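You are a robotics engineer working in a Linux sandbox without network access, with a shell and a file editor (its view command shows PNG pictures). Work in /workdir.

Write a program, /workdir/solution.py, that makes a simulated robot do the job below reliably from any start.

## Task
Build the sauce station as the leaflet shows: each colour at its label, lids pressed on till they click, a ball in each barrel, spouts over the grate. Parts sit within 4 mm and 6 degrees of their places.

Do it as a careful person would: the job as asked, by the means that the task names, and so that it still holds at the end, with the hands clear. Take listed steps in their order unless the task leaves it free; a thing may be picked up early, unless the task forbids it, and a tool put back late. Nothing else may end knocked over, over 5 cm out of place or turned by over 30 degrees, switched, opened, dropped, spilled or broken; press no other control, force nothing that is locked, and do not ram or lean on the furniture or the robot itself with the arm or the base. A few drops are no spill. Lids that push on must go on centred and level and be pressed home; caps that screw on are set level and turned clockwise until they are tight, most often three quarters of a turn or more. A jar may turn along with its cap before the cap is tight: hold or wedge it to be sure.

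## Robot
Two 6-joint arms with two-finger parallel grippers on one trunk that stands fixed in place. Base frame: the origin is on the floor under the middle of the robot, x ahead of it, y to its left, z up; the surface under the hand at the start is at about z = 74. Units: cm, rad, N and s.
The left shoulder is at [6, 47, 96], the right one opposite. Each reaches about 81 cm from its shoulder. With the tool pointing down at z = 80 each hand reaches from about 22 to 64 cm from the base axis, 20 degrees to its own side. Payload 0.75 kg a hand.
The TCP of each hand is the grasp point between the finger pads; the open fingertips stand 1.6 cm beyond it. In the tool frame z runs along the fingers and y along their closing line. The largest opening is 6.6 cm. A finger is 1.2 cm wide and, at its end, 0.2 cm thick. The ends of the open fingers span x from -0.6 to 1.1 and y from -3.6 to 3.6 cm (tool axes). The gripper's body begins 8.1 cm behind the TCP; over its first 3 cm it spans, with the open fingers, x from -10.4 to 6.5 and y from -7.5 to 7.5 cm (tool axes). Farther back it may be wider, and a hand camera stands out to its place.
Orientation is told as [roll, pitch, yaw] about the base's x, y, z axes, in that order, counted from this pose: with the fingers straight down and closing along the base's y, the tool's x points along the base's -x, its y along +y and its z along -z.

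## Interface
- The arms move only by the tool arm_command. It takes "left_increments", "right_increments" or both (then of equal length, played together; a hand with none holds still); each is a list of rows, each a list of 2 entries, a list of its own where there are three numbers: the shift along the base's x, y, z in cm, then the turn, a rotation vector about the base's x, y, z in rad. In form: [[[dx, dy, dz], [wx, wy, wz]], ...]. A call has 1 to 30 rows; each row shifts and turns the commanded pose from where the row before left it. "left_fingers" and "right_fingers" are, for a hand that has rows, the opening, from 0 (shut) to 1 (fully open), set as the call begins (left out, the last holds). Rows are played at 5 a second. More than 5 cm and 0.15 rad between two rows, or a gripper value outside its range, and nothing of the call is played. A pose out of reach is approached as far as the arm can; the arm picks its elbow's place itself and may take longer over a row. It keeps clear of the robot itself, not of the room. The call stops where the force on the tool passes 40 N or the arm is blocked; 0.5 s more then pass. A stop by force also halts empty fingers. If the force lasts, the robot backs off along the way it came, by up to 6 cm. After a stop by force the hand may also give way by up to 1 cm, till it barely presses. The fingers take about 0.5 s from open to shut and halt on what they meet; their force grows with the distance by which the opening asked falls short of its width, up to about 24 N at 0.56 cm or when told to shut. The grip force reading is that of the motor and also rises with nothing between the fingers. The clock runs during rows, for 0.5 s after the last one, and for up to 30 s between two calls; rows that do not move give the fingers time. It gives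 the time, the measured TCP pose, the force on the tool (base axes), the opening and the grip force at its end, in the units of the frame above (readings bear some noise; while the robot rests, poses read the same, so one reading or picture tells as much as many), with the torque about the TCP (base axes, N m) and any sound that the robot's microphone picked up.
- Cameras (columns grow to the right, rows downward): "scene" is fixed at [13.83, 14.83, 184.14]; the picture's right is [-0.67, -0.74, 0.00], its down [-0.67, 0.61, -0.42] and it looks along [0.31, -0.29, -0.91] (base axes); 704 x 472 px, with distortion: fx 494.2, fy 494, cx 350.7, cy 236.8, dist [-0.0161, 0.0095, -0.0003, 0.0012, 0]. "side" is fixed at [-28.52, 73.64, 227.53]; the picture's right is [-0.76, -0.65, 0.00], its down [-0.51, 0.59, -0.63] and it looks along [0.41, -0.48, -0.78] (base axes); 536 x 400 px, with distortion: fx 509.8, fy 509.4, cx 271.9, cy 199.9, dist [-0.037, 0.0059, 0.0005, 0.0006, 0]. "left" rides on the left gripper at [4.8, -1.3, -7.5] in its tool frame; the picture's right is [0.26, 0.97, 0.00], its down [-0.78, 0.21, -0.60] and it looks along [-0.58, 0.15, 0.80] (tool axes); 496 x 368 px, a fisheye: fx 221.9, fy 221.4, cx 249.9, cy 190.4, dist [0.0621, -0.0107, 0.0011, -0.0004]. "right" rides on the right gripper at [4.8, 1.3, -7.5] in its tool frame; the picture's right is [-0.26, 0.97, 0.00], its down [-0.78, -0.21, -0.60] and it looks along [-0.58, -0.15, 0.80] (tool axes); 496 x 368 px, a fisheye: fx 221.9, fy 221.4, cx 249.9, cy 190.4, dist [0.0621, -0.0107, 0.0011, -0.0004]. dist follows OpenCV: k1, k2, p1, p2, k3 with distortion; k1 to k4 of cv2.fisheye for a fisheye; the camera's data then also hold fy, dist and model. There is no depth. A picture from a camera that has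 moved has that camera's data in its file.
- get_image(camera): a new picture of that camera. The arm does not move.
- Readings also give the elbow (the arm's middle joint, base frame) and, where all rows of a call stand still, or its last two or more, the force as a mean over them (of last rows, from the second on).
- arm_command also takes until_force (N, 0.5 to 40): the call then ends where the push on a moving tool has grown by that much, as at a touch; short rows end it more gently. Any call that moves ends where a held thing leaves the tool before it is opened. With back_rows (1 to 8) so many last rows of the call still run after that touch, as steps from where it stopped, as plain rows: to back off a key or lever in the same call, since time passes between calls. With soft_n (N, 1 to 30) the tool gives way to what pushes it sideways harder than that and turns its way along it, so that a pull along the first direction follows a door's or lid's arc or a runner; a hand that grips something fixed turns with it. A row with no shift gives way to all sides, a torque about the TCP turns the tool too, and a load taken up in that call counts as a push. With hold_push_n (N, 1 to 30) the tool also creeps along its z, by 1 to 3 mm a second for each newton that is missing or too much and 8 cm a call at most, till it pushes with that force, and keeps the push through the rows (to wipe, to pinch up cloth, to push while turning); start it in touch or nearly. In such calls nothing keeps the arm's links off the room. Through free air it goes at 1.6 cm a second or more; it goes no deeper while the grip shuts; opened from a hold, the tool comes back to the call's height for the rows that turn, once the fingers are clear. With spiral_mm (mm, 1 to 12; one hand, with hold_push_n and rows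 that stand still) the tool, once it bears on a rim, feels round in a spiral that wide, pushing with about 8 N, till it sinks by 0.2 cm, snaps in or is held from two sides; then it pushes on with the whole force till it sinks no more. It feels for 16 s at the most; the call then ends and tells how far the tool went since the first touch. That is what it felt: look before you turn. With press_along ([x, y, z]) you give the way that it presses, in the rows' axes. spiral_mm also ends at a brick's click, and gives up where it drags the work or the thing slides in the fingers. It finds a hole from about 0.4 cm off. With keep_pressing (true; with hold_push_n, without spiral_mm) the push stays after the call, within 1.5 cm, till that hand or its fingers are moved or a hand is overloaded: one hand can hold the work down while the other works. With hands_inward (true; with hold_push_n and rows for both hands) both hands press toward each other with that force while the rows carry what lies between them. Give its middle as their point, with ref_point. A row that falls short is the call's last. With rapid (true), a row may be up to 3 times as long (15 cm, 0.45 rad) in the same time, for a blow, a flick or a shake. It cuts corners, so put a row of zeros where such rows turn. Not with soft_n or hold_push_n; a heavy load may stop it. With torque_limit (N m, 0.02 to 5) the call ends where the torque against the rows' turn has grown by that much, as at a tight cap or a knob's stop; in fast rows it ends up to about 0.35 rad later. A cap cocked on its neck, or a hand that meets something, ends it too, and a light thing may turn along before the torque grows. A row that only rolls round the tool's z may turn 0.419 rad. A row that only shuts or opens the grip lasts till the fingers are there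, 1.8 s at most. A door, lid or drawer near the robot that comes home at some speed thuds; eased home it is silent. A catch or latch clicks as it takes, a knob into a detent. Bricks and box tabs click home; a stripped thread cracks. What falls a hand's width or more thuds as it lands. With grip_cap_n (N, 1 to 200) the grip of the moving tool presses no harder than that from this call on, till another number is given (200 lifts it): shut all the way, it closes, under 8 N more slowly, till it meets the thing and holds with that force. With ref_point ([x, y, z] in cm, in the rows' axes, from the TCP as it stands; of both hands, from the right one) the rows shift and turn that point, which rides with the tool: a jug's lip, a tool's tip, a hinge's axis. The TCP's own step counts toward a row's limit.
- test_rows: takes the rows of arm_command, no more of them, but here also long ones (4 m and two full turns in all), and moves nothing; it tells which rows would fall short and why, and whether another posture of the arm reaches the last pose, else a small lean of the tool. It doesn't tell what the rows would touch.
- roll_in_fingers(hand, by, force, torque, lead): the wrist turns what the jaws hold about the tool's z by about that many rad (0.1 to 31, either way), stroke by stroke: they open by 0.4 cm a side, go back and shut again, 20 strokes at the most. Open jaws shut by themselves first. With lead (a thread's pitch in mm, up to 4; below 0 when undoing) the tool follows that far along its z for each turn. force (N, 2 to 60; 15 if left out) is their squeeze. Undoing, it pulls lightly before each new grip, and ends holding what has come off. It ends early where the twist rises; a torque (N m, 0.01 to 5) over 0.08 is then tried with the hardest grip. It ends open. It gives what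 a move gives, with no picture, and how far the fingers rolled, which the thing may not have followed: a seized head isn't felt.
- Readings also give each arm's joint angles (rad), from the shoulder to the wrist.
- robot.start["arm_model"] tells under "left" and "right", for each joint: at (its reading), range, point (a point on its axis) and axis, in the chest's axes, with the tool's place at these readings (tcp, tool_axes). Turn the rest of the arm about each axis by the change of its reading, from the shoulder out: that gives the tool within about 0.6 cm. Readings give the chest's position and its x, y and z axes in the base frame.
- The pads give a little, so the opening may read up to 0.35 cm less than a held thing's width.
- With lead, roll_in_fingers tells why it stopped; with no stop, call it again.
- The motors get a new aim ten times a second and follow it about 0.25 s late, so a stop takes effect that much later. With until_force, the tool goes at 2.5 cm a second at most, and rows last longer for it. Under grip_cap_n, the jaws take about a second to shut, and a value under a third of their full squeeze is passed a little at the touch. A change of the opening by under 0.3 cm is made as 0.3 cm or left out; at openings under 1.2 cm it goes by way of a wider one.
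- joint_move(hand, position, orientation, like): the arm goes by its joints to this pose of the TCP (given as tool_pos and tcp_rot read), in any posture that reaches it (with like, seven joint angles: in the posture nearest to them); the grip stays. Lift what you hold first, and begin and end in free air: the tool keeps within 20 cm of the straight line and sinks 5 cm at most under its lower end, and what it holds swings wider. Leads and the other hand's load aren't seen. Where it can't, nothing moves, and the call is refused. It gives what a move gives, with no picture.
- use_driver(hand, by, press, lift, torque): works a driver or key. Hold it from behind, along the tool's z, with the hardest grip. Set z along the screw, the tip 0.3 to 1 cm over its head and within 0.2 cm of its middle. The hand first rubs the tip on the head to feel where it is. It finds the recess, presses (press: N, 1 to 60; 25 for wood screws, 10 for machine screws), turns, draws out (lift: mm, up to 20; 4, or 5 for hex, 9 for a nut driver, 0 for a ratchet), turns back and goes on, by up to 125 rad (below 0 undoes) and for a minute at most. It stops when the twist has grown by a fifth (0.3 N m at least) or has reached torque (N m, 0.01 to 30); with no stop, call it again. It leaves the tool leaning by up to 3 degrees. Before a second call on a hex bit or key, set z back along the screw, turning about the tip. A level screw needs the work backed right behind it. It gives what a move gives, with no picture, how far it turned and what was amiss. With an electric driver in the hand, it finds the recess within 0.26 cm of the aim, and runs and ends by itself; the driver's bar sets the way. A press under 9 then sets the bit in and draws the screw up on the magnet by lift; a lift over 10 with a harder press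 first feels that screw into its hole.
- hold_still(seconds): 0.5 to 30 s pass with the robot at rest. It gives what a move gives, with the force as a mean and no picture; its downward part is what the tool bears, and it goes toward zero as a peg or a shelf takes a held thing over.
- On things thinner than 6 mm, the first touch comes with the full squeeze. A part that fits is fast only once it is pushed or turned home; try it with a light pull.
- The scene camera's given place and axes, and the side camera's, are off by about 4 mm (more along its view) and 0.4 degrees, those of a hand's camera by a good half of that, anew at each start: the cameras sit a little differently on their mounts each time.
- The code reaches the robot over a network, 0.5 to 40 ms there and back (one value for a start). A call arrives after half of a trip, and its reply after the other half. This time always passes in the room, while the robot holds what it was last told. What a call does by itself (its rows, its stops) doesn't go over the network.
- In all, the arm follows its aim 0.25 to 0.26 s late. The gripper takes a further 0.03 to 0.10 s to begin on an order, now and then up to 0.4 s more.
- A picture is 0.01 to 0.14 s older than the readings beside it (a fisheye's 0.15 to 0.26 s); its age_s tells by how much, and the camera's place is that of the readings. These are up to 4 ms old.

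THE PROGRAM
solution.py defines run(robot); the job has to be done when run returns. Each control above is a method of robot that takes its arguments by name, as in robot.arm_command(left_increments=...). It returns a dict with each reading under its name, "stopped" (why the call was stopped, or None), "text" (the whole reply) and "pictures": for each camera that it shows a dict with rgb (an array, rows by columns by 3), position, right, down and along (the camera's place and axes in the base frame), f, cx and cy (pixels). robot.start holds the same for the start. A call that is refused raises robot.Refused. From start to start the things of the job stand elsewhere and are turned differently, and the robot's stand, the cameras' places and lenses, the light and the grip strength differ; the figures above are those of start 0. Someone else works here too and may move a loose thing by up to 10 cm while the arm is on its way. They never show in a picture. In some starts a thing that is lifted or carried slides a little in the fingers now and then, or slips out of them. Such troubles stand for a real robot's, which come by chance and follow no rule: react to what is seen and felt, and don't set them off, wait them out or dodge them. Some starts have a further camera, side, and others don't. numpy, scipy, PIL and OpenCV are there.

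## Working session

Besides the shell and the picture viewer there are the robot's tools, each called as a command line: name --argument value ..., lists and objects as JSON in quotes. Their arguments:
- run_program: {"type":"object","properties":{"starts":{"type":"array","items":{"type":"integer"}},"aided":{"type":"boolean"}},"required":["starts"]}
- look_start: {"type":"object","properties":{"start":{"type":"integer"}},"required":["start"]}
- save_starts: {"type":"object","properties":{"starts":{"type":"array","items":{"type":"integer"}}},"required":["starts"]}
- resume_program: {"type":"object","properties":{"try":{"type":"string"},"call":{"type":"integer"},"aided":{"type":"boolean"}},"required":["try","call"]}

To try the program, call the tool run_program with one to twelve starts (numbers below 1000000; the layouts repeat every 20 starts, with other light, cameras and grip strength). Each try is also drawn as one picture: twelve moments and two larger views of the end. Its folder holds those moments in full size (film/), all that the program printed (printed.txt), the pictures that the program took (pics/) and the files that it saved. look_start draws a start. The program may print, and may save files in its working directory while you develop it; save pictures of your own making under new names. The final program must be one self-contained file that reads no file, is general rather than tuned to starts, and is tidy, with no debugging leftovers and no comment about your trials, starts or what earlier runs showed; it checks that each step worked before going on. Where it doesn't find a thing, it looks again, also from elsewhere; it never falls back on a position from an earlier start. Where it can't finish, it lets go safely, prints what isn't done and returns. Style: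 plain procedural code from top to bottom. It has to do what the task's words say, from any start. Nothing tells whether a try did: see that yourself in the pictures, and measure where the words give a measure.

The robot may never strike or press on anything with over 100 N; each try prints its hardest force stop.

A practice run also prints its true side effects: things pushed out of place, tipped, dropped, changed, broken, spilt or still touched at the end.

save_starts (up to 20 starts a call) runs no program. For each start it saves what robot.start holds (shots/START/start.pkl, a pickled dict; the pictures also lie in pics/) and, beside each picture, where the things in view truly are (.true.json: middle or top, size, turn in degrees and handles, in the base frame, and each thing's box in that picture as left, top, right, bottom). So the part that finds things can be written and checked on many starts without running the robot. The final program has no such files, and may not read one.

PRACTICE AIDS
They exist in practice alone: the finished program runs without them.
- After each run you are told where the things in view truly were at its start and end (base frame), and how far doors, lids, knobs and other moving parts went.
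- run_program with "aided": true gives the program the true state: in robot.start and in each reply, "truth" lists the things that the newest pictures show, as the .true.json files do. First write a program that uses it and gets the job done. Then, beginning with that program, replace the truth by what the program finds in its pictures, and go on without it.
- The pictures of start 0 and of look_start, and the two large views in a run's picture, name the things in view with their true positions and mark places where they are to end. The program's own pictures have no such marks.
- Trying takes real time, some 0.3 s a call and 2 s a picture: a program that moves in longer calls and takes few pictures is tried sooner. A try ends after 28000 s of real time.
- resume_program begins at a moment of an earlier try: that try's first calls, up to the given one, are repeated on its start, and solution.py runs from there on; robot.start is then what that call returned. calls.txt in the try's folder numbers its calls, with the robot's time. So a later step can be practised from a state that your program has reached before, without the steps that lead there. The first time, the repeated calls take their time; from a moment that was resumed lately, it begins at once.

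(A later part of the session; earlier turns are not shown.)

```bash
cd /workdir && cat src/g_plan.py
```

```text
# ---------------------------------------------------------------- planning

# Where a part is held: the height on the part, the depth along the fingers, and the part's width there.
GRIPS = {"grate": (1.3, 1.05, 2 * GRATE_Y), "jar": (8.4, 0.3, 2 * JAR_R), "lid": (1.2, 0.9, 2 * LID_R),
         "barrel": (11.4, 0.9, 2 * NECK_R), "ball": (BALL_R, 1.3, 2 * BALL_R),
         "spring": (3.6, 0.6, 2 * (COIL_R + WIRE_R)), "plunger": (8.5, 0.7, 2 * HEAD_R)}
ROD_GRIP, FINGER_MIDDLE = (5.8, 0.9, 2 * ROD_R), 0.3
TILTS, AROUND = np.radians(np.arange(0, 56, 5)), np.radians(np.arange(0, 360, 10))
SIDE_TILTS = np.radians(np.r_[-110:-39:10, 40:111:10])
# The leaflet behind the pump tray and the wall beside it, in that tray's frame.
SHAPES["surroundings"] = shape([line((0, 0, 0), (0, 0, 1), 1)], [((-20, 24, 0), (25, 55, 12)), ((-20, 28, 0), (25, 55, 32)),
                                                                ((29, -15, 0), (60, 55, 99))])


def true_pose(hand, joints):
    return forward(hand, joints + NODES[hand + " joints"]["pose"])[0] @ NODES[hand]["pose"]


def loaded_balls(hand, postures, width=None, loaded=True):
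    """For each posture the arm, the gripper and what it carries, as balls."""
    balls = np.array([robot_balls(hand, joints, width) for joints in postures])
    for name in carried(hand) if loaded else ():
        edges = SHAPES[NODES[name]["kind"]]["edges"][::4]
        load = [np.c_[apply(true_pose(hand, joints) @ NODES[name]["pose"], edges[:, :3]), edges[:, 6]] for joints in postures]
        balls = np.concatenate([balls, load], 1)
    return balls


def clearances(hand, postures, width=None, partner=None, loaded=True):
    """For each obstacle, how near each posture comes to it; partner holds the other arm's postures."""
    balls = loaded_balls(hand, postures, width, loaded)
    middles, sizes, held = balls[..., :3], balls[..., 3], in_hand()
    gaps = {"table": (middles[..., 2] - sizes).min(1) - where("table")[2, 3] - TRAY_FLOOR}
    solids = [(name, NODES[name]["kind"], name) for name in things() if name not in held]
    for name, kind, frame in solids + [("surroundings", "surroundings", "pump tray")]:
        gaps[name] = (distance_to(kind, apply(inverse(where(frame)), middles)) - sizes).min(1)
    others = loaded_balls(OTHER[hand], partner or [ARMS[OTHER[hand]]["joints"]]).reshape(-1, 4)
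    gaps[OTHER[hand]] = np.array([(cdist(row[:, :3], others[:, :3]) - row[:, 3:] - others[:, 3]).min() for row in balls]) - 2
    return gaps


def least(gaps):
    return np.min(list(gaps.values()), 0)


def strain(joints):
    """A cost that grows as the arm nears the ends of its range."""
    room = np.minimum(joints - JOINT_LOW, JOINT_HIGH - joints)
    return 2 * (np.maximum(1 - room / (0.3, 0.2, 0.35, 0.5, 0.35, 0.5), 0) ** 2).sum() + 0.25 * joints[3] ** 2


def raised(hand, joints, height):
    """The posture with the tool higher, and drawn in where the arm would not reach."""
    tool = true_pose(hand, joints)
    inward = unit((SHOULDER[hand] - tool[:3, 3]) * (1, 1, 0))
    for back in np.linspace(0, 5, 26) ** 2:
        higher = joints_for(hand, shifted(tool, back * inward + (0, 0, height)))
        if higher is not None:
            return higher
    return joints


def rise(robot, hand, height, width=None):
    parts = np.linspace(0, height, int(height) + 2)[1:]
    follow(robot, hand, [raised(hand, ARMS[hand]["joints"], part) for part in parts], width, free=False)


def route(hand, goal, width):
    """A path of the joints to a posture: up, across and down, as low as leaves room all the way."""
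    start, best = ARMS[hand]["joints"], (-np.inf, None)
    ends = least(clearances(hand, [start, goal], width))
    for up, down in sorted(product((0, 4, 8, 13, 20), repeat=2), key=sum):
        first, last = raised(hand, start, up) if up else start, raised(hand, goal, down) if down else goal
        path = (swing_path(start, first, 2.2) if up else []) + swing_path(first, last)
        path += swing_path(last, goal, 2.2) if down else []
        places = np.array([forward(hand, joints)[0][:3, 3] for joints in path])
        aside = [np.linalg.norm((places - forward(hand, end)[0][:3, 3])[:, :2], axis=1) for end in (start, goal)]
        wanted = np.minimum(np.minimum(ends[0] + 0.3 * aside[0], ends[1] + 0.3 * aside[1]), 3) - 0.25
        spare = (least(clearances(hand, path, width)) - wanted).min()
        if spare > best[0]:
            best = (spare, path)
        if spare > 0:
            break
    if best[0] < 0: note("tight route", hand, best[0], ends, {k: round(float(v.min()), 1) for k, v in clearances(hand, best[1], width).items() if v.min() < 1})  #dev
    return best[1]


def travel(robot, hand, goal, width=None):
    widest = None if width is None else max(width, ARMS[hand]["width"])
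    follow(robot, hand, route(hand, goal, widest), width)


def home(hand):
    return joints_for(hand, pose(SHOULDER[hand] + (24, 3 * np.sign(SHOULDER[hand][1]), 10), tool_turn(0, 0.1)))


def has_fallen(name):
    """Whether a part lies on its side, or did so when it was taken."""
    return lies(TAKEN_FROM[name] if NODES[name]["parent"] in HANDS else where(name))


def by_rod(name):
    """Whether this is a plunger that has to be held by its rod: when it lies, the spout bars the way to its head."""
    return NODES[name]["kind"] == "plunger" and has_fallen(name)


def grip_of(name):
    return ROD_GRIP if by_rod(name) else GRIPS[NODES[name]["kind"]]


def grip_on(name, tilt, azimuth, along=0.0):
    """The tool's pose in a part's frame."""
    height, depth, _ = grip_of(name)
    turn = tool_turn(azimuth, tilt)
    return pose((along, 0, height) - turn @ (FINGER_MIDDLE, 0, depth), turn)


def opening(name, room):
    return min(grip_of(name)[2] + 2 * room, FULL_WIDTH)


def posture_costs(hand, tools, width, lifts, any_way_round=False):
    """How awkward each tool pose is, with the way up from it; infinite where it cannot be had."""
    costs, postures, owners = np.full(len(tools), np.inf), [], []
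    for index, tool in enumerate(tools):
        aside = wrap(np.arctan2(-tool[0, 1], tool[1, 1]) - bearing(hand, tool[:3, 3]))
        if abs(aside) >= 1.9 and not any_way_round:
            continue
        column = [joints_for(hand, shifted(tool, (0, 0, lift))) for lift in lifts]
        if all(joints is not None for joints in column):
            costs[index] = max(map(strain, column)) + 0.6 * min(abs(aside), 1.9) ** 2
            postures, owners = postures + column[:2], owners + [index] * 2
    if postures:
        gaps = clearances(hand, postures, width, [home(OTHER[hand])], loaded=False)
        crowding = sum(3 * np.maximum(1.4 - gap, 0) ** 2 * (0.3 if name == "table" else 1) for name, gap in gaps.items())
        np.add.at(costs, owners, np.where(least(gaps) < 0.02, np.inf, crowding) * np.tile((1, 0.3), len(owners) // 2))
    return costs


def plan_grip(hand, name, goal, headroom):
    """The grip, in the part's frame, that suits both the part's place and its goal; with its cost."""
    kind, here, fallen = NODES[name]["kind"], where(name), has_fallen(name)
    tilts = SIDE_TILTS[abs(SIDE_TILTS) > 1.1 * by_rod(name)] if fallen else TILTS
    if kind == "grate":
        ways, around = np.array(list(product(TILTS - 0.35, np.linspace(-6, 6, 11)))), (0, np.pi)
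    else:
        ways, around = np.c_[tilts, 0 * tilts], AROUND
    grips = [grip_on(name, tilt, azimuth, along * np.cos(azimuth)) for tilt, along in ways for azimuth in around]
    picks, places = (posture_costs(hand, frame @ grips, opening(name, room), (0, 2.5, lift), fallen).reshape(len(ways), -1)
                     for frame, room, lift in ((here, 0.8, 5), (goal, 0.4, headroom)))
    if kind == "plunger" and not fallen:
        costs = picks + places + np.where(abs(np.sin(AROUND)) < 0.6, np.inf, 2 * np.cos(AROUND) ** 2)
    else:
        costs = picks if kind == "ball" else picks + places.min(1, keepdims=True)
    costs += ((abs(ways) - (0.4 * (kind not in ("grate", "ball")), 0)) ** 2 @ (12 if kind == "ball" else 2, 0.15))[:, None]
    return grips[costs.argmin()], costs.min()


def eye_pose(hand, target, azimuth, down, distance):
    """The tool pose from which the hand's camera looks at a point from below the fingertips."""
    turn, ray = tool_turn(azimuth, 1.08 - down), spin(2, azimuth) @ (np.cos(down), 0, -np.sin(down))
    return pose(target - distance * ray - turn @ NODES[hand + " camera"]["pose"][:3, 3], turn)


def viewpoint(hand, points, down, distance, azimuth=None, partner=None):
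    """The posture that best shows these points, from about so steeply, so far and in this direction."""
    target, options = points.mean(0), []
    azimuth = bearing(hand, target) if azimuth is None else azimuth
    for aside, steeper, farther in product(np.radians(np.arange(-60, 61, 15)), (-0.17, 0, 0.17, 0.35), (0, 4, 8, 14, 22)):
        way = bearing(hand, target) + aside
        tool = eye_pose(hand, target, way, down + steeper, distance + farther)
        joints = joints_for(hand, tool)
        if joints is not None:
            options.append((strain(joints) + 1.5 * wrap(way - azimuth) ** 2 + 8 * steeper ** 2 + 0.15 * farther, joints, tool))
    if not options:
        return None
    options.sort(key=lambda option: option[0])
    partner = (partner or []) + [ARMS[OTHER[hand]]["joints"]]
    gaps = least(clearances(hand, [joints for _, joints, _ in options], FULL_WIDTH, partner))
    screen, best = robot_balls(OTHER[hand], partner[0]), (np.inf, None)
    for (cost, joints, tool), gap in zip(options, gaps):
        cost += 0.5 * max(3 - gap, 0) ** 2
        if gap > 1.2 and cost < best[0]:
            eye = apply(tool, NODES[hand + " camera"]["pose"][:3, 3])
            cost += 6 * (~unblocked(eye, points, np.full(len(points), ""), screen)).mean()
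            best = min(best, (cost, joints), key=lambda pair: pair[0])
    return best[1]


def show(robot, hand, points, down, distance, azimuth=None, partner=None):
    """Takes a picture of these points from a good place; None if there is none."""
    joints = viewpoint(hand, points, down, distance, azimuth, partner)
    if joints is None:
        note("no viewpoint", hand)  #dev
        return None
    travel(robot, hand, joints, FULL_WIDTH)
    return look(robot, hand)


def overhead(hand, point):
    """The posture that has the hand's camera straight over a point and a free sight of it; None if there is none."""
    mount, options = NODES[hand + " camera"]["pose"], []
    balls = hand_balls(hand, FULL_WIDTH)
    ahead = balls[balls[:, 2] > mount[2, 3] + 1]
    for tilt, roll, height in product(1.2 * TILTS, np.radians(np.arange(-150, 151, 15)), (11, 14)):
        turn = tool_turn(bearing(hand, point), tilt) @ spin(2, roll)
        joints = joints_for(hand, pose(point + (0, 0, height) - turn @ mount[:3, 3], turn))
        askew = np.pi - lean_of(turn @ mount[:3, :3])
        free_sight = (np.hypot(*turn[:2] @ (ahead[:, :3] - mount[:3, 3]).T) > ahead[:, 3] + 0.7).all()
        if joints is not None and askew < 0.68 and free_sight:
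            options.append((strain(joints) + 3 * askew ** 2 + 0.2 * roll ** 2 + 0.2 * height, joints))
    gaps = least(clearances(hand, [joints for _, joints in options], FULL_WIDTH)) if options else []
    return min((option for option, gap in zip(options, gaps) if gap > 1.2), key=lambda option: option[0], default=(0, None))[1]


def overview(robot):
    """A picture of the scene camera with both hands out of the way."""
    for hand in HANDS:
        travel(robot, hand, home(hand))
    return photograph(robot, "scene")
```

```bash
cd /workdir && sed -n 1,385p src/i_job.py
```

```text
# ---------------------------------------------------------------- building

STEPS = (("grate", "right"), ("jar", "left"), ("lid", "left"), ("barrel", "right"),
         ("ball", "left"), ("spring", "right"), ("plunger", "right"))
# What a part goes into, the height of that thing's mouth, and how far the part's foot sinks below it.
SEATS = {"grate": ("station", APRON_TOP, APRON_TOP - RECESS_FLOOR), "jar": ("station", BLOCK_TOP, BLOCK_TOP - HOLE_FLOOR),
         "lid": ("jar", JAR_TOP, LID_RIM), "barrel": ("lid", LID_TOP, FLANGE_LOW), "ball": ("barrel", BARREL_TOP, -0.15),
         "spring": ("barrel", BARREL_TOP, BARREL_TOP - FLANGE_HIGH),
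         "plunger": ("barrel", BARREL_TOP, BARREL_TOP - FLANGE_HIGH - SPRING_TOP + HEAD_LOW)}
GRATE_ROLL, PRESS_WIDTH, PRESS_TIP = 0.28, 3.9, np.array([0.75, 0, FINGERTIP])


def seat(kind, hole):
    """The thing that a part goes into, and the middle of its mouth in that thing's frame."""
    base, height, _ = SEATS[kind]
    if base != "station":
        return BUILT[base, hole], np.array([0, 0, height])
    return base, np.array([(hole - 1) * HOLE_PITCH, HOLE_Y if kind == "jar" else (RECESS_FRONT + RECESS_BACK) / 2, height])


def over_seat(kind, hole, gap, turn=0.0):
    """A part's pose with its foot so far above the mouth; the grate is rolled away from the block."""
    base, mouth = seat(kind, hole)
    frame = flat_pose(*(apply(where(base), mouth) + (0, 0, gap)), yaw_of(where("station")))
    if kind == "grate":
        frame = frame @ pose((0, -GRATE_Y, 0.2), spin(0, GRATE_ROLL)) @ pose((0, GRATE_Y, 0))
    return frame @ flat_pose(0, 0, 0, turn)


def sink_of(name):
    """How far a held part is lowered into its seat; fingers on a plunger's rod have to stop over the spring."""
    return SEATS[NODES[name]["kind"]][2] - (HEAD_LOW - ROD_GRIP[0] + 1.2) * by_rod(name)


def hover_gap(kind):
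    return 4.2 if kind == "plunger" else 2.0


def offset(name, hole, gap):
    """How far a part's foot is from where it should be at this height over the mouth."""
    return where(name)[:3, 3] - over_seat(NODES[name]["kind"], hole, gap)[:3, 3]


def tool_for(name, frame):
    return frame @ inverse(NODES[name]["pose"])


def holds(hand, name):
    """Whether the fingers stand as they do round this part; on a ball's seat ring they stand a little wider."""
    kind = NODES[name]["kind"]
    return -0.6 < ARMS[hand]["width"] - grip_of(name)[2] < (-0.05 if kind == "ball" else 0.4)


def set_loose(name, frame):
    put(name, "table", inverse(where("table")) @ frame, resting_spread(NODES[name]["kind"], frame))


def set_seated(name, hole):
    kind = NODES[name]["kind"]
    base, mouth = seat(kind, hole)
    put(name, base, flat_pose(*(mouth - (0, 0, SEATS[kind][2])), yaw_of(inverse(where(base)) @ where(name))),
        spread(0.12, 0.15, 1, 4 * (kind in YAW_STEPS)))


def let_fall(name):
    """Notes that a part is loose again, probably under where it last was."""
    frame = where(name)
    set_loose(name, flat_pose(*frame[:2, 3], ground(frame[None, :3, 3])[0], yaw_of(frame)))


def seek(robot, hand, name):
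    """Looks for a loose part round its last place, and then from several sides wherever the fixed camera suggests."""
    kind, scene = NODES[name]["kind"], overview(robot)
    sides = ((hand, 1.1, 24, 0), (hand, 0.8, 28, 0.7), (OTHER[hand], 0.8, 28, 0), (hand, 0.9, 24, -0.7))
    if name in TAKEN_FROM:
        CHANGES[name] = new_edges(scene, name)
    for attempt in range(3):
        if attempt == 2:
            CHANGES.pop(name, None)
        if attempt:
            search(CHANGES.get(name, scene), name, where("station")[:3, 3], 45, LEAST_MATCH[kind] - 0.1, fallen=True)
            NODES[name]["sure"] = False
        for eye, down, distance, aside in sides if attempt else sides[:2]:
            place = apply(where(name), middle_of(kind))
            view = show(robot, eye, place[None], down, distance, bearing(eye, place) + aside)
            if view:
                review(view)
                if search(view, name, place, 16, LEAST_MATCH[kind] + 0.08, fallen=True) or NODES[name]["sure"]:
                    return
        TRIED.append(where(name))
    raise Mishap(f"the {kind} cannot be found")


def stages(kind, hole):
    """A part's seat, and after it the free seats in which the part can wait for a new grip or for the other hand."""
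    spare = [other for other in range(3) if other != hole and (kind, other) not in BUILT and kind not in ("grate", "ball")]
    return [hole] + sorted(spare, key=lambda other: abs(other - hole))


def choose_grip(usual, name, hole):
    """The hand for a part, and that hand's pose in the part's frame."""
    kind = NODES[name]["kind"]
    for stage, hand in product(stages(kind, hole), (usual, OTHER[usual])):
        hold, cost = plan_grip(hand, name, over_seat(kind, stage, -sink_of(name)), sink_of(name) + hover_gap(kind))
        note("plan", name, hand, cost, np.degrees(np.pi - lean_of(hold)), stage)  #dev
        if np.isfinite(cost):
            return hand, hold
    NODES[name]["sure"] = False
    raise Mishap(f"the {kind} is out of reach")


def make_way(robot, hand, joints):
    """Takes the other hand home if it stands near this posture."""
    if clearances(hand, [joints, raised(hand, joints, 6)])[OTHER[hand]].min() < 3:
        travel(robot, OTHER[hand], home(OTHER[hand]))


def reach_for(robot, hand, name, hold):
    """Brings the open fingers over a part and checks it there; gives the tool's pose for the grip."""
    kind, planned = NODES[name]["kind"], where(name)
    above = apply(planned, SHAPES[kind]["edges"][:, :3])[:, 2].max() - apply(planned @ hold, (0, 0, grip_of(name)[1]))[2] + 2.2
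    ready = raised(hand, posture(hand, planned @ hold), above + 3)
    make_way(robot, hand, ready)
    travel(robot, hand, ready, FULL_WIDTH)
    sync(robot, hand)
    for last in (False, True):
        view = look(robot, hand)
        review(view)
        note("before", name, match(view, name))  #dev
        NODES[name]["sure"], frame = shows(view, name), where(name)
        if kind not in ("grate", "plunger"):
            frame = frame @ flat_pose(0, 0, 0, -yaw_of(inverse(planned) @ frame))
        moved = np.linalg.norm((frame - planned)[:3, 3]) > 2 or np.linalg.norm(turn_between(planned, frame)) > 0.2
        expect(NODES[name]["sure"] and not moved, f"the {kind} is not where it was")
        if not last:
            glide(robot, hand, shifted(frame @ hold, (0, 0, above)), width=opening(name, 1.2))
    settle(robot, hand, shifted(frame @ hold, (0, 0, above)), (0, 0, 0), 0.2, 0.6)
    return frame @ hold


def close_on(robot, hand, name, goal):
    """Lowers the fingers round a part and shuts them; higher up again where they meet a ball's seat ring."""
    kind = NODES[name]["kind"]
    glide(robot, hand, goal, 0.9, opening(name, 0.8))
    note("down", (where(hand) - goal)[:3, 3])  #dev
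    expect(np.linalg.norm((where(hand) - goal)[:3, 3]) < 1.1, f"the fingers do not get round the {kind}")
    for lift in (0, 0.15, 0.3):
        settle(robot, hand, shifted(goal, (0, 0, lift)), (0, 0, 0), 0.12, 0.09 if kind == "ball" else 0.22)
        note("at grip", (inverse(goal) @ where(hand))[:3, 3])  #dev
        expect(np.linalg.norm((where(hand) - goal)[:3, 3]) < 0.55, f"the fingers do not get round the {kind}")
        play(robot, hand, [], 0, rest=6)
        note("grip", kind, ARMS[hand]["width"])  #dev
        if holds(hand, name) or kind != "ball" or ARMS[hand]["width"] < BALL_R:
            break
        play(robot, hand, [], opening(name, 0.6), rest=4)
    NODES[name]["sure"] = False
    expect(holds(hand, name), f"the fingers missed the {kind}")


def fetch(robot, usual, name, hole, colour):
    """Takes a part from where it is and lifts it clear."""
    kind = NODES[name]["kind"]
    TRIED.append(where(name))
    hand, hold = choose_grip(usual, name, hole)
    goal = reach_for(robot, hand, name, hold)
    expect(colour is None or by_colour(kind)[colour] == name, f"the {kind} has another colour")
    close_on(robot, hand, name, goal)
    TAKEN_FROM[name], held = where(name), inverse(where(hand)) @ where(name)
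    CHANGES.pop(name, None)
    put(name, hand, shifted(held, (0, -apply(held, (0, 0, grip_of(name)[0]))[1], 0)), spread(0.15, 0.12, 0, 0))
    swing(name, 5 if has_fallen(name) else 1.5)
    rise(robot, hand, max(6, way_out(name)))
    unsettle("jar tray" if kind in ("jar", "lid", "ball") else "pump tray", 0.2)
    view = look(robot, hand)
    note("lifted", name, match(view, name), ARMS[hand]["width"])  #dev
    expect(holds(hand, name), f"the {kind} slipped out")
    if kind != "ball" and (match(view, name) or 1) < 0.2:
        glide(robot, hand, goal, 0.6, free=False)
        let_go(robot, hand, name)
        raise Mishap(f"what the fingers hold does not look like the {kind}")


def way_out(name):
    """How far a held part has to rise to be clear of any seat that it may be in."""
    kind = NODES[name]["kind"]
    feet = np.array([over_seat(kind, hole, 0)[:3, 3] for hole in range(3)
                     if SEATS[kind][0] == "station" or (SEATS[kind][0], hole) in BUILT])
    near = feet[np.linalg.norm((feet - where(name)[:3, 3])[:, :2], axis=1) < 3]
    return near[0, 2] + hover_gap(kind) - where(name)[2, 3] if len(near) else 0


def let_go(robot, hand, name):
    """Opens the fingers, and draws them out from under the head of a plunger that they have held by its rod."""
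    under_head = by_rod(name) and not lies(where(name))
    play(robot, hand, [], opening(name, 1.5 if under_head else 0.4), rest=4)
    set_loose(name, where(name))
    if under_head:
        glide(robot, hand, shifted(where(hand), -3 * unit(where(hand)[:3, 2] * (1, 1, 0))), 0.6, free=False)


def watch(robot, hand, frame, name, postures):
    """Has the other hand look at a held part's foot as it will be in this pose, clear of these postures."""
    sights = np.r_[ring(grip_of(name)[2] / 2, 0, 10)[:, :3], ring(0.8, 1.5, 6)[:, :3]]
    show(robot, OTHER[hand], apply(frame, sights), 0.55, 17, None, postures)


def put_back(robot, hand, name):
    """Sets a held part down where it was taken from."""
    above = shifted(TAKEN_FROM[name], (0, 0, SOCKET_TOP + 0.5))
    postures = [posture(hand, tool_for(name, frame)) for frame in (above, TAKEN_FROM[name])]
    watch(robot, hand, above, name, postures + [raised(hand, postures[0], 4)])
    travel(robot, hand, raised(hand, postures[0], 2))
    unsettle(name, 0.5)
    for _ in range(3):
        for camera in HANDS:
            look(robot, camera)
        settle(robot, hand, tool_for(name, above), NODES[name]["pose"][:3, 3], 0.08, 0.5)
    glide(robot, hand, tool_for(name, TAKEN_FROM[name]), 0.5, free=False)
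    expect(where(name)[2, 3] - TAKEN_FROM[name][2, 3] < 1.0, f"the {NODES[name]['kind']} cannot be put back")
    let_go(robot, hand, name)
    rise(robot, hand, 6)


def line_up(robot, hand, name, hole, turn):
    """Brings a held part to just over its seat, under the eyes of both hands."""
    kind = NODES[name]["kind"]
    loosen(name, spread(0.08, 0.08, 0, 0))
    swing(name, 2)
    if ("jar", hole) in BUILT:
        loosen(BUILT["jar", hole], spread(0.05, 0, 0.12, 0))
    for attempt in range(7):
        views = [look(robot, camera) for camera in (OTHER[hand], hand)]
        miss, lean = offset(name, hole, 0.5), turn_between(where(name), over_seat(kind, hole, 0, turn))
        note("align", miss, np.degrees(lean), [match(view, name) for view in views], [match(view, "station") for view in views])  #dev
        expect(holds(hand, name), f"the {kind} slipped out")
        expect(any(shows(view, "station") for view in views), "the station is not where it was")
        if kind != "ball" and not any(shows(view, name) for view in views):
            unsettle(name, 2)
        elif attempt and np.hypot(*miss[:2]) < 0.07 + 0.02 * attempt and abs(miss[2]) < 0.45 and np.hypot(*lean[:2]) < 0.04:
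            return
        else:
            if np.hypot(*miss[:2]) > 0.5 and miss[2] > 0.5:
                glide(robot, hand, tool_for(name, over_seat(kind, hole, 0.5 + miss[2], turn)), 0.8)
            settle(robot, hand, tool_for(name, over_seat(kind, hole, 0.5, turn)), NODES[name]["pose"][:3, 3], 0.06)
    raise Mishap(f"the {kind} cannot be lined up")


def lower(robot, hand, name, hole, turn):
    """Lowers a part into its seat in stages, and checks at each that it has not caught."""
    kind, sink = NODES[name]["kind"], sink_of(name)
    for depth, step in [(1.2, 0.4), (sink, 0.8)] if sink > 2 else [(sink, 0.3)]:
        beyond = 0.25 if depth == sink and kind != "ball" else 0
        glide(robot, hand, tool_for(name, over_seat(kind, hole, -depth - beyond, turn)), step, free=False)
        loosen(name, spread(0.03, 0.2, 0, 0))
        swing(name, 0.5)
        look(robot, OTHER[hand])
        miss = offset(name, hole, -depth)
        note("lowered", depth, miss, np.degrees(lean_of(where(name))))  #dev
        expect(holds(hand, name), f"the {kind} slipped out")
        expect(miss[2] < (0.45 if depth == sink else 0.8) and np.hypot(*miss[:2]) < (0.9 if sink > 1 else 0.45),
               f"the {kind} does not go in")


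def inspect(robot, name):
    """Whether a part is seen in or at its seat; looks from other sides and more widely before it says no."""
    top = apply(where(name), [(0, 0, SHAPES[NODES[name]["kind"]]["edges"][:, 2].max())])
    for aside in (None, 0.6, -0.6, 0):
        for eye in HANDS:
            view = look(robot, eye) if aside is None else show(robot, eye, top, 0.8, 20, bearing(eye, top[0]) + aside)
            if view and NODES[name]["kind"] == "plunger" and turn_to_fit(view, name):
                observe(view)
            note("inspect", name, eye, view and match(view, name))  #dev
            NODES[name]["sure"] |= bool(view and shows(view, name, 0.03))
        if NODES[name]["sure"]:
            return True
        if aside:
            unsettle(name, 1.5)
    return False


def sits_right(name, hole):
    """Whether a part is believed to be in its seat, level and turned the right way."""
    kind, frame = NODES[name]["kind"], where(name)
    base, mouth = seat(kind, hole)
    miss = frame[:3, 3] - apply(where(base), mouth - (0, 0, SEATS[kind][2]))
    yaw = wrap(yaw_of(frame) - yaw_of(where("station")))
    note("placed", name, miss, np.degrees(lean_of(frame)), np.degrees(yaw))  #dev
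    return (np.hypot(*miss[:2]) < 0.4 and abs(miss[2]) < (0.45 if kind == "lid" else 0.35) and lean_of(frame) < 0.09
            and (kind != "plunger" or abs(yaw) < 0.065) and (kind != "grate" or abs(miss @ frame[:3, 0]) < 0.3))


def unseat(name):
    """Notes that a part has to be taken up again from where it is."""
    set_loose(name, where(name))
    NODES[name]["sure"] = True


def turn_ball(hand, name, hole):
    """A ball has no axis, so the hand may hold it over its seat at any tilt."""
    tilts = np.radians(np.arange(0, 81, 5))
    grips = [grip_on(name, tilt, azimuth) for tilt in tilts for azimuth in AROUND]
    costs = posture_costs(hand, over_seat("ball", hole, 0.15) @ grips, opening(name, 0.4), (0, 1.5, 3))
    turn = grips[(costs + 2 * np.repeat(tilts, len(AROUND)) ** 2).argmin()][:3, :3].T
    put(name, hand, pose(apply(NODES[name]["pose"], (0, 0, BALL_R)) - BALL_R * turn[:, 2], turn), spread(0.05, 0.05, 0, 0))


def choose_seat(hand, name, hole):
    """The seat that a held part can reach, and its best turn there; a plunger that goes in askew is set right afterwards."""
    kind, sink = NODES[name]["kind"], sink_of(name)
    turns = np.array([0, np.pi]) if kind == "grate" else AROUND
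    for stage in stages(kind, hole):
        costs = posture_costs(hand, [tool_for(name, over_seat(kind, stage, -sink, turn)) for turn in turns], opening(name, 0.4),
                              (0, 2.5, sink + hover_gap(kind)), has_fallen(name))
        if kind == "plunger":
            costs += np.where(abs(np.sin(turns)) > 0.9, np.inf, (6 if by_rod(name) else 30) * (turns != 0) + wrap(turns) ** 2)
        note("place", name, stage, costs.min(), np.degrees(turns[costs.argmin()]))  #dev
        if np.isfinite(costs.min()):
            return stage, turns[costs.argmin()]
    raise Mishap(f"the {kind}'s seat is out of reach")


def build_in(robot, hand, name, wanted):
    """Carries a held part to its seat, lines it up, lowers it, lets go and checks it."""
    kind = NODES[name]["kind"]
    if kind == "ball":
        turn_ball(hand, name, wanted)
    hole, turn = choose_seat(hand, name, wanted)
    gaps = (0.5, hover_gap(kind), -sink_of(name))
    postures = [posture(hand, tool_for(name, over_seat(kind, hole, gap, turn))) for gap in gaps]
    watch(robot, hand, over_seat(kind, hole, 0.5), name, postures + [raised(hand, postures[2], 6)])
    travel(robot, hand, posture(hand, tool_for(name, over_seat(kind, hole, hover_gap(kind), turn))))
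    line_up(robot, hand, name, hole, turn)
    lower(robot, hand, name, hole, turn)
    let_go(robot, hand, name)
    set_seated(name, hole)
    unsettle("station", 0.1)
    rise(robot, hand, 4)
    rise(robot, hand, 2, FULL_WIDTH)
    confirm(robot, name, hole)
    if hole != wanted:
        unseat(BUILT.pop((kind, hole)))
        raise Mishap(f"the {kind} has only got as far as a nearer seat")


def confirm(robot, name, hole):
    """Counts a part as built in if it is seen to sit right, and as loose if not."""
    kind = NODES[name]["kind"]
    BUILT.pop((kind, hole), None)
    if not (ball_inside(robot, name, hole) if kind == "ball" else inspect(robot, name)):
        let_fall(name)
        raise Mishap(f"the {kind} is not in its seat")
    if kind != "ball" and not sits_right(name, hole):
        unseat(name)
        raise Mishap(f"the {kind} does not sit right")
    BUILT[kind, hole] = name


def overhang(name):
    """How far along the recess the grate lies off its place; 0 unless it lies in line with the recess."""
    ends = apply(inverse(where("station")) @ where(name), [(-GRATE_X, 0, 0), (GRATE_X, 0, 0)]) - seat("grate", 1)[1]
    return ends[:, 0].mean() if abs(ends[:, 1:]).max() < 0.8 else 0


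def push_home(robot, name):
    """Pushes a grate with one end on the rim of the recess along until it drops in; the block leaves no room for a grip."""
    side, height = np.sign(overhang(name)), APRON_TOP + 0.75 + FINGERTIP - PEG[2]
    start, end = (np.array([side * (GRATE_X + out), -5, height]) for out in (abs(overhang(name)) + 2, 0.1))
    above, way = start + (0, 0, 8), -side * where("station")[:3, 0]
    hand = min(HANDS, key=lambda hand: np.linalg.norm(apply(where("station"), start) - SHOULDER[hand]))
    travel(robot, OTHER[hand], home(OTHER[hand]), FULL_WIDTH)
    lean = choose_lean(hand, apply(where("station"), [start, end]), way, (0, -0.25, -0.45), name)
    travel(robot, hand, peg_posture(hand, apply(where("station"), above), way, lean), FULL_WIDTH)
    expect(shows(look(robot, hand), "station"), "the station is not where it was")
    for first, last in ((above, start), (start, end), (end, start), (start, above)):
        points = apply(where("station"), np.linspace(first, last, 11)[1:])
        follow(robot, hand, [peg_posture(hand, point, way, lean) for point in points], 0, free=False)
    set_seated(name, 1)
    unsettle("station", 0.3)
    show(robot, hand, apply(where("station"), [(side * x, -5, APRON_TOP) for x in (6, 9, 12)]), 1.2, 15)
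    confirm(robot, name, 1)


def dark_disc(view, barrel):
```

```bash
cd /workdir && sed -n 385,640p src/i_job.py
```

```text
def dark_disc(view, barrel):
    """Whether a dark disc of a ball's size shows at the bottom of a barrel, whose bare floor is light."""
    shifts = np.array([[(x, y, 0)] for x, y in product(np.linspace(-0.3, 0.3, 7), repeat=2)])
    rims = [project(view, apply(relative(view, barrel)[0], shifts + ring(r, BALL_SEAT, 24)[:, :3])) for r in (0.6, 1.0)]
    inside, outside = (sample(view["rgb"].astype(np.float32), rim).mean(2) + 1 for rim in rims)
    note("bore", match(view, barrel), np.percentile(outside / inside, 20, axis=1).max(), " ".join(HEARD))  #dev
    return np.percentile(outside / inside, 20, axis=1).max() > 1.095


def ball_inside(robot, name, hole):
    """Looks straight down a barrel, and counts this ball as built in if one lies there."""
    barrel = BUILT["barrel", hole]
    for hand in HANDS:
        travel(robot, OTHER[hand], home(OTHER[hand]))
        joints = overhead(hand, apply(where(barrel), (0, 0, BARREL_TOP)))
        if joints is not None:
            travel(robot, hand, joints, FULL_WIDTH)
            view = look(robot, hand)
            if shows(view, barrel) and dark_disc(view, barrel):
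                put(name, barrel, flat_pose(0, 0, BALL_SEAT - BALL_R), np.zeros(6))
                NODES[name]["lost"], BUILT["ball", hole] = True, name
                return True
    return False


def choose_press(top):
    """The hand that best presses on a point, and its turn."""
    for hand in HANDS:
        turns = [tool_turn(bearing(hand, top) + aside, tilt) for aside in (0, -0.3, 0.3) for tilt in TILTS[2:]]
        tools = [pose(top + (0, 0, 0.3) - turn @ PRESS_TIP, turn) for turn in turns]
        costs = posture_costs(hand, tools, PRESS_WIDTH, (0, 2.5, 4)) + [2 * (np.pi - lean_of(turn)) ** 2 for turn in turns]
        if np.isfinite(costs.min()):
            return hand, turns[costs.argmin()]
    raise Mishap("the lid is out of reach")


def press_lid(robot, name):
    """Presses on a lid with both fingertips, harder and harder, until it clicks."""
    top = apply(where(name), (0, 0, LID_TOP))
    hand, turn = choose_press(top)
    arm, ready = ARMS[hand], posture(hand, pose(top + (0, 0, 2.5) - turn @ PRESS_TIP, turn))
    make_way(robot, hand, ready)
    travel(robot, hand, ready, PRESS_WIDTH)
    expect(any([shows(look(robot, camera), name) for camera in HANDS]), "the lid is not where it was")
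    top = apply(where(name), (0, 0, LID_TOP))
    settle(robot, hand, pose(top + (0, 0, 0.5) - turn @ PRESS_TIP, turn), PRESS_TIP, 0.12)
    touch = posture(hand, pose(top - turn @ PRESS_TIP, turn))
    torque = joint_torques(hand, touch, top, (0, 0, -1))
    rest = touch - expected_lag(hand, touch, np.sign(torque))
    for force in (3, 9, 15, 21, 27):
        play(robot, hand, np.linspace(arm["aim"], rest + force * torque / STIFFNESS, 5)[1:])
        slide = apply(where(hand), PRESS_TIP) - top
        note("press", force, slide, arm["force"], " ".join(HEARD))  #dev
        if "snap" in HEARD and force > 12 or np.linalg.norm(slide) > 1.0:
            break
    play(robot, hand, np.linspace(arm["aim"], rest, 6)[1:])
    unsettle("station", 0.2)
    rise(robot, hand, 4)
    expect("snap" in HEARD, "the lid does not click")


def recover(robot):
    """Takes the hands clear after a mishap, and notes what they have lost."""
    for hand in HANDS:
        for name in carried(hand):
            unsettle(name)
            if not holds(hand, name):
                let_fall(name)
        if not carried(hand) and ARMS[hand]["width"] < FULL_WIDTH - 0.3:
            play(robot, hand, [], min(ARMS[hand]["width"] + 1.0, FULL_WIDTH), rest=3)
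        rise(robot, hand, max([3] + [way_out(name) for name in carried(hand)]))
    for name in FURNITURE:
        unsettle(name, 0.3)
    for (kind, _), name in BUILT.items():
        if kind == "jar":
            loosen(name, spread(0.07, 0, 0.2, 0))


def part_for(hand, kind, hole, colour):
    """The part for a seat: the one that is in it or in a hand, else the one of this colour or the handiest."""
    if (kind, hole) in BUILT or in_hand():
        return BUILT.get((kind, hole)) or in_hand()[0]
    if colour:
        expect(is_loose(by_colour(kind)[colour]), f"there is no {colour} {kind} left")
        return by_colour(kind)[colour]
    loose = [name for name in things() if NODES[name]["kind"] == kind and is_loose(name)]
    seated = {name: 40 if np.hypot(*offset(name, hole, 0)[:2]) < 3 else 10 for name in loose if way_out(name) > 0}
    return min(loose, key=lambda name: min(plan_grip(hand, name, over_seat(kind, hole, 0), 3)[1], 30)
               + 20 * (not NODES[name]["sure"]) - seated.get(name, 0))


def assemble(robot, usual, kind, hole, colour):
    """Puts one part into its seat; after a mishap it goes on from what it then sees, and after three with a new grip."""
    name, trouble, failures_in_hand = None, None, 0
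    HEARD.clear()
    TRIED.clear()
    for _ in range(12):
        try:
            if trouble:
                was_held = name in in_hand()
                recover(robot)
                failures_in_hand = failures_in_hand + 1 if in_hand() else 0
                if "station" in str(trouble):
                    find_station(robot, OTHER[usual])
                if failures_in_hand >= 3:
                    put_back(robot, NODES[in_hand()[0]]["parent"], in_hand()[0])
                if kind == "ball" and name in TAKEN_FROM and not in_hand() and ball_inside(robot, name, hole):
                    return
                if kind != "ball" and was_held and is_loose(name) and np.hypot(*offset(name, hole, 0)[:2]) < 1.5:
                    set_seated(name, hole)
                    confirm(robot, name, hole)
                if name and colour is None and is_loose(name) and not NODES[name]["sure"]:
                    with suppress(Mishap):
                        seek(robot, usual, name)
            name = part_for(usual, kind, hole, colour)
            if is_loose(name) and not NODES[name]["sure"]:
                seek(robot, usual, name)
            if is_loose(name) and kind == "grate" and overhang(name):
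                push_home(robot, name)
            if is_loose(name):
                fetch(robot, usual, name, hole, colour)
            if (kind, hole) not in BUILT:
                build_in(robot, NODES[name]["parent"], name, hole)
            if kind == "lid":
                press_lid(robot, name)
            return
        except Mishap as mishap:
            note("MISHAP", name, mishap)  #dev
            print("mishap", _Proxy.calls, name, str(mishap)[:90].replace("stopped in ", "").split(";")[0])  #dev
            trouble = mishap
    raise trouble


def find_furniture(robot):
    """Finds the jar tray on the left, the pump tray on the right and the station between them."""
    areas = {"jar tray": (38, 22, TABLE_Z), "pump tray": (45, -34, TABLE_Z), "station": (48, -4, TABLE_Z)}
    for name, centre in areas.items():
        put(name, "table", flat_pose(*centre[:2]), STANDING[name], name)
        NODES[name]["lost"] = True
    view = photograph(robot, "scene")
    for name, centre in areas.items():
        search(view, name, np.array(centre), 25, 0.3)
    if things():
        observe(view)
    for name, hand, down in product(areas, HANDS, (1.1, 0.8)):
        joints = viewpoint(hand, np.array([areas[name]]), down, 44) if NODES[name]["lost"] else None
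        if joints is not None:
            travel(robot, hand, joints)
            search(photograph(robot, hand), name, np.array(areas[name]), 30, LEAST_MATCH[name])
            travel(robot, hand, home(hand))
    for name in areas:
        expect(name in things(), f"the {name} cannot be found")


def survey(robot):
    """Finds the trays, the station and the parts."""
    for hand in HANDS:
        sync(robot, hand)
        follow(robot, hand, swing_path(ARMS[hand]["joints"], home(hand)), FULL_WIDTH)
    find_furniture(robot)
    lay_out_kit()
    for hand, tray, middle in (("left", "jar tray", (0, 10, 3)), ("right", "pump tray", (3, 3, 5))):
        target = apply(where(tray), [middle])
        for down, aside in ((1.1, 0), (0.8, 0.5 if hand == "left" else -0.5)):
            view = show(robot, hand, target, down, 32, bearing(hand, target[0]) + aside)
            if view:
                review(view)
        travel(robot, hand, home(hand))


def read_labels(robot):
    """The colour that each hole's label asks for."""
    for hand, aside in product(("right", "left"), (0, 0.5, -0.5)):
        if all(f"label {hole}" in HUES for hole in range(3)):
            break
        show(robot, hand, apply(where("station"), [(x, BLOCK_FRONT - 0.2, 5) for x in (-9, 0, 9)]), 0.6, 26,
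             yaw_of(where("station")) + np.pi / 2 + aside)
    expect(sum(f"label {hole}" in HUES for hole in range(3)) >= 2, "the labels cannot be read")
    return {int(label[-1]): colour for colour, label in by_colour("label").items()}


def holes_for(kind, hand):
    """The holes in the order in which a hand does them, the farthest first."""
    if kind == "grate":
        return [1]
    return sorted(range(3), key=lambda hole: -np.linalg.norm(over_seat("jar", hole, 0)[:3, 3] - SHOULDER[hand]))


def check_spouts(robot, labels):
    """Looks along each spout, as a hand at one plunger may have brushed another, and sets right any that has turned."""
    for hole in holes_for("plunger", "right"):
        name, facing = BUILT["plunger", hole], yaw_of(where("station")) + np.pi / 2
        spout = apply(where(name), [(0, y, SPOUT_Z) for y in (0, -3, -6)])
        eye = min(HANDS, key=lambda hand: abs(wrap(bearing(hand, spout[0]) - facing)))
        travel(robot, OTHER[eye], home(OTHER[eye]))
        loosen(name, spread(0.02, 0.05, 0.2, 3))
        NODES[name]["sure"] = False
        show(robot, eye, spout, 1.0, 20, facing)
        try:
            confirm(robot, name, hole)
        except Mishap as mishap:
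            print("mishap", _Proxy.calls, name, mishap)  #dev
            assemble(robot, "right", "plunger", hole, labels[hole])


def withdraw(robot):
    """Sets down whatever is still held and takes both hands clear."""
    for name in in_hand():
        with suppress(Mishap):
            put_back(robot, NODES[name]["parent"], name)
    for hand in HANDS * 2:
        with suppress(Mishap):
            travel(robot, hand, home(hand), None if carried(hand) else FULL_WIDTH)


def run(robot):
    begin(robot.start)
    to_do = [kind for kind, _ in STEPS]
    try:
        survey(robot)
        bring_station_near(robot)
        labels = read_labels(robot)
        note(labels)  #dev
        for kind, hand in STEPS:
            EARLIER.update(overview(robot))
            for hole in holes_for(kind, hand):
                assemble(robot, hand, kind, hole, labels[hole] if kind in ("jar", "lid", "plunger") else None)
            if kind == "plunger":
                check_spouts(robot, labels)
            to_do.remove(kind)
        print("The sauce station is built.")
    except (Mishap, robot.Refused) as trouble:
        print(f"Stopped because {trouble}. Steps not done: {', '.join(to_do)}.")
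    withdraw(robot)
```

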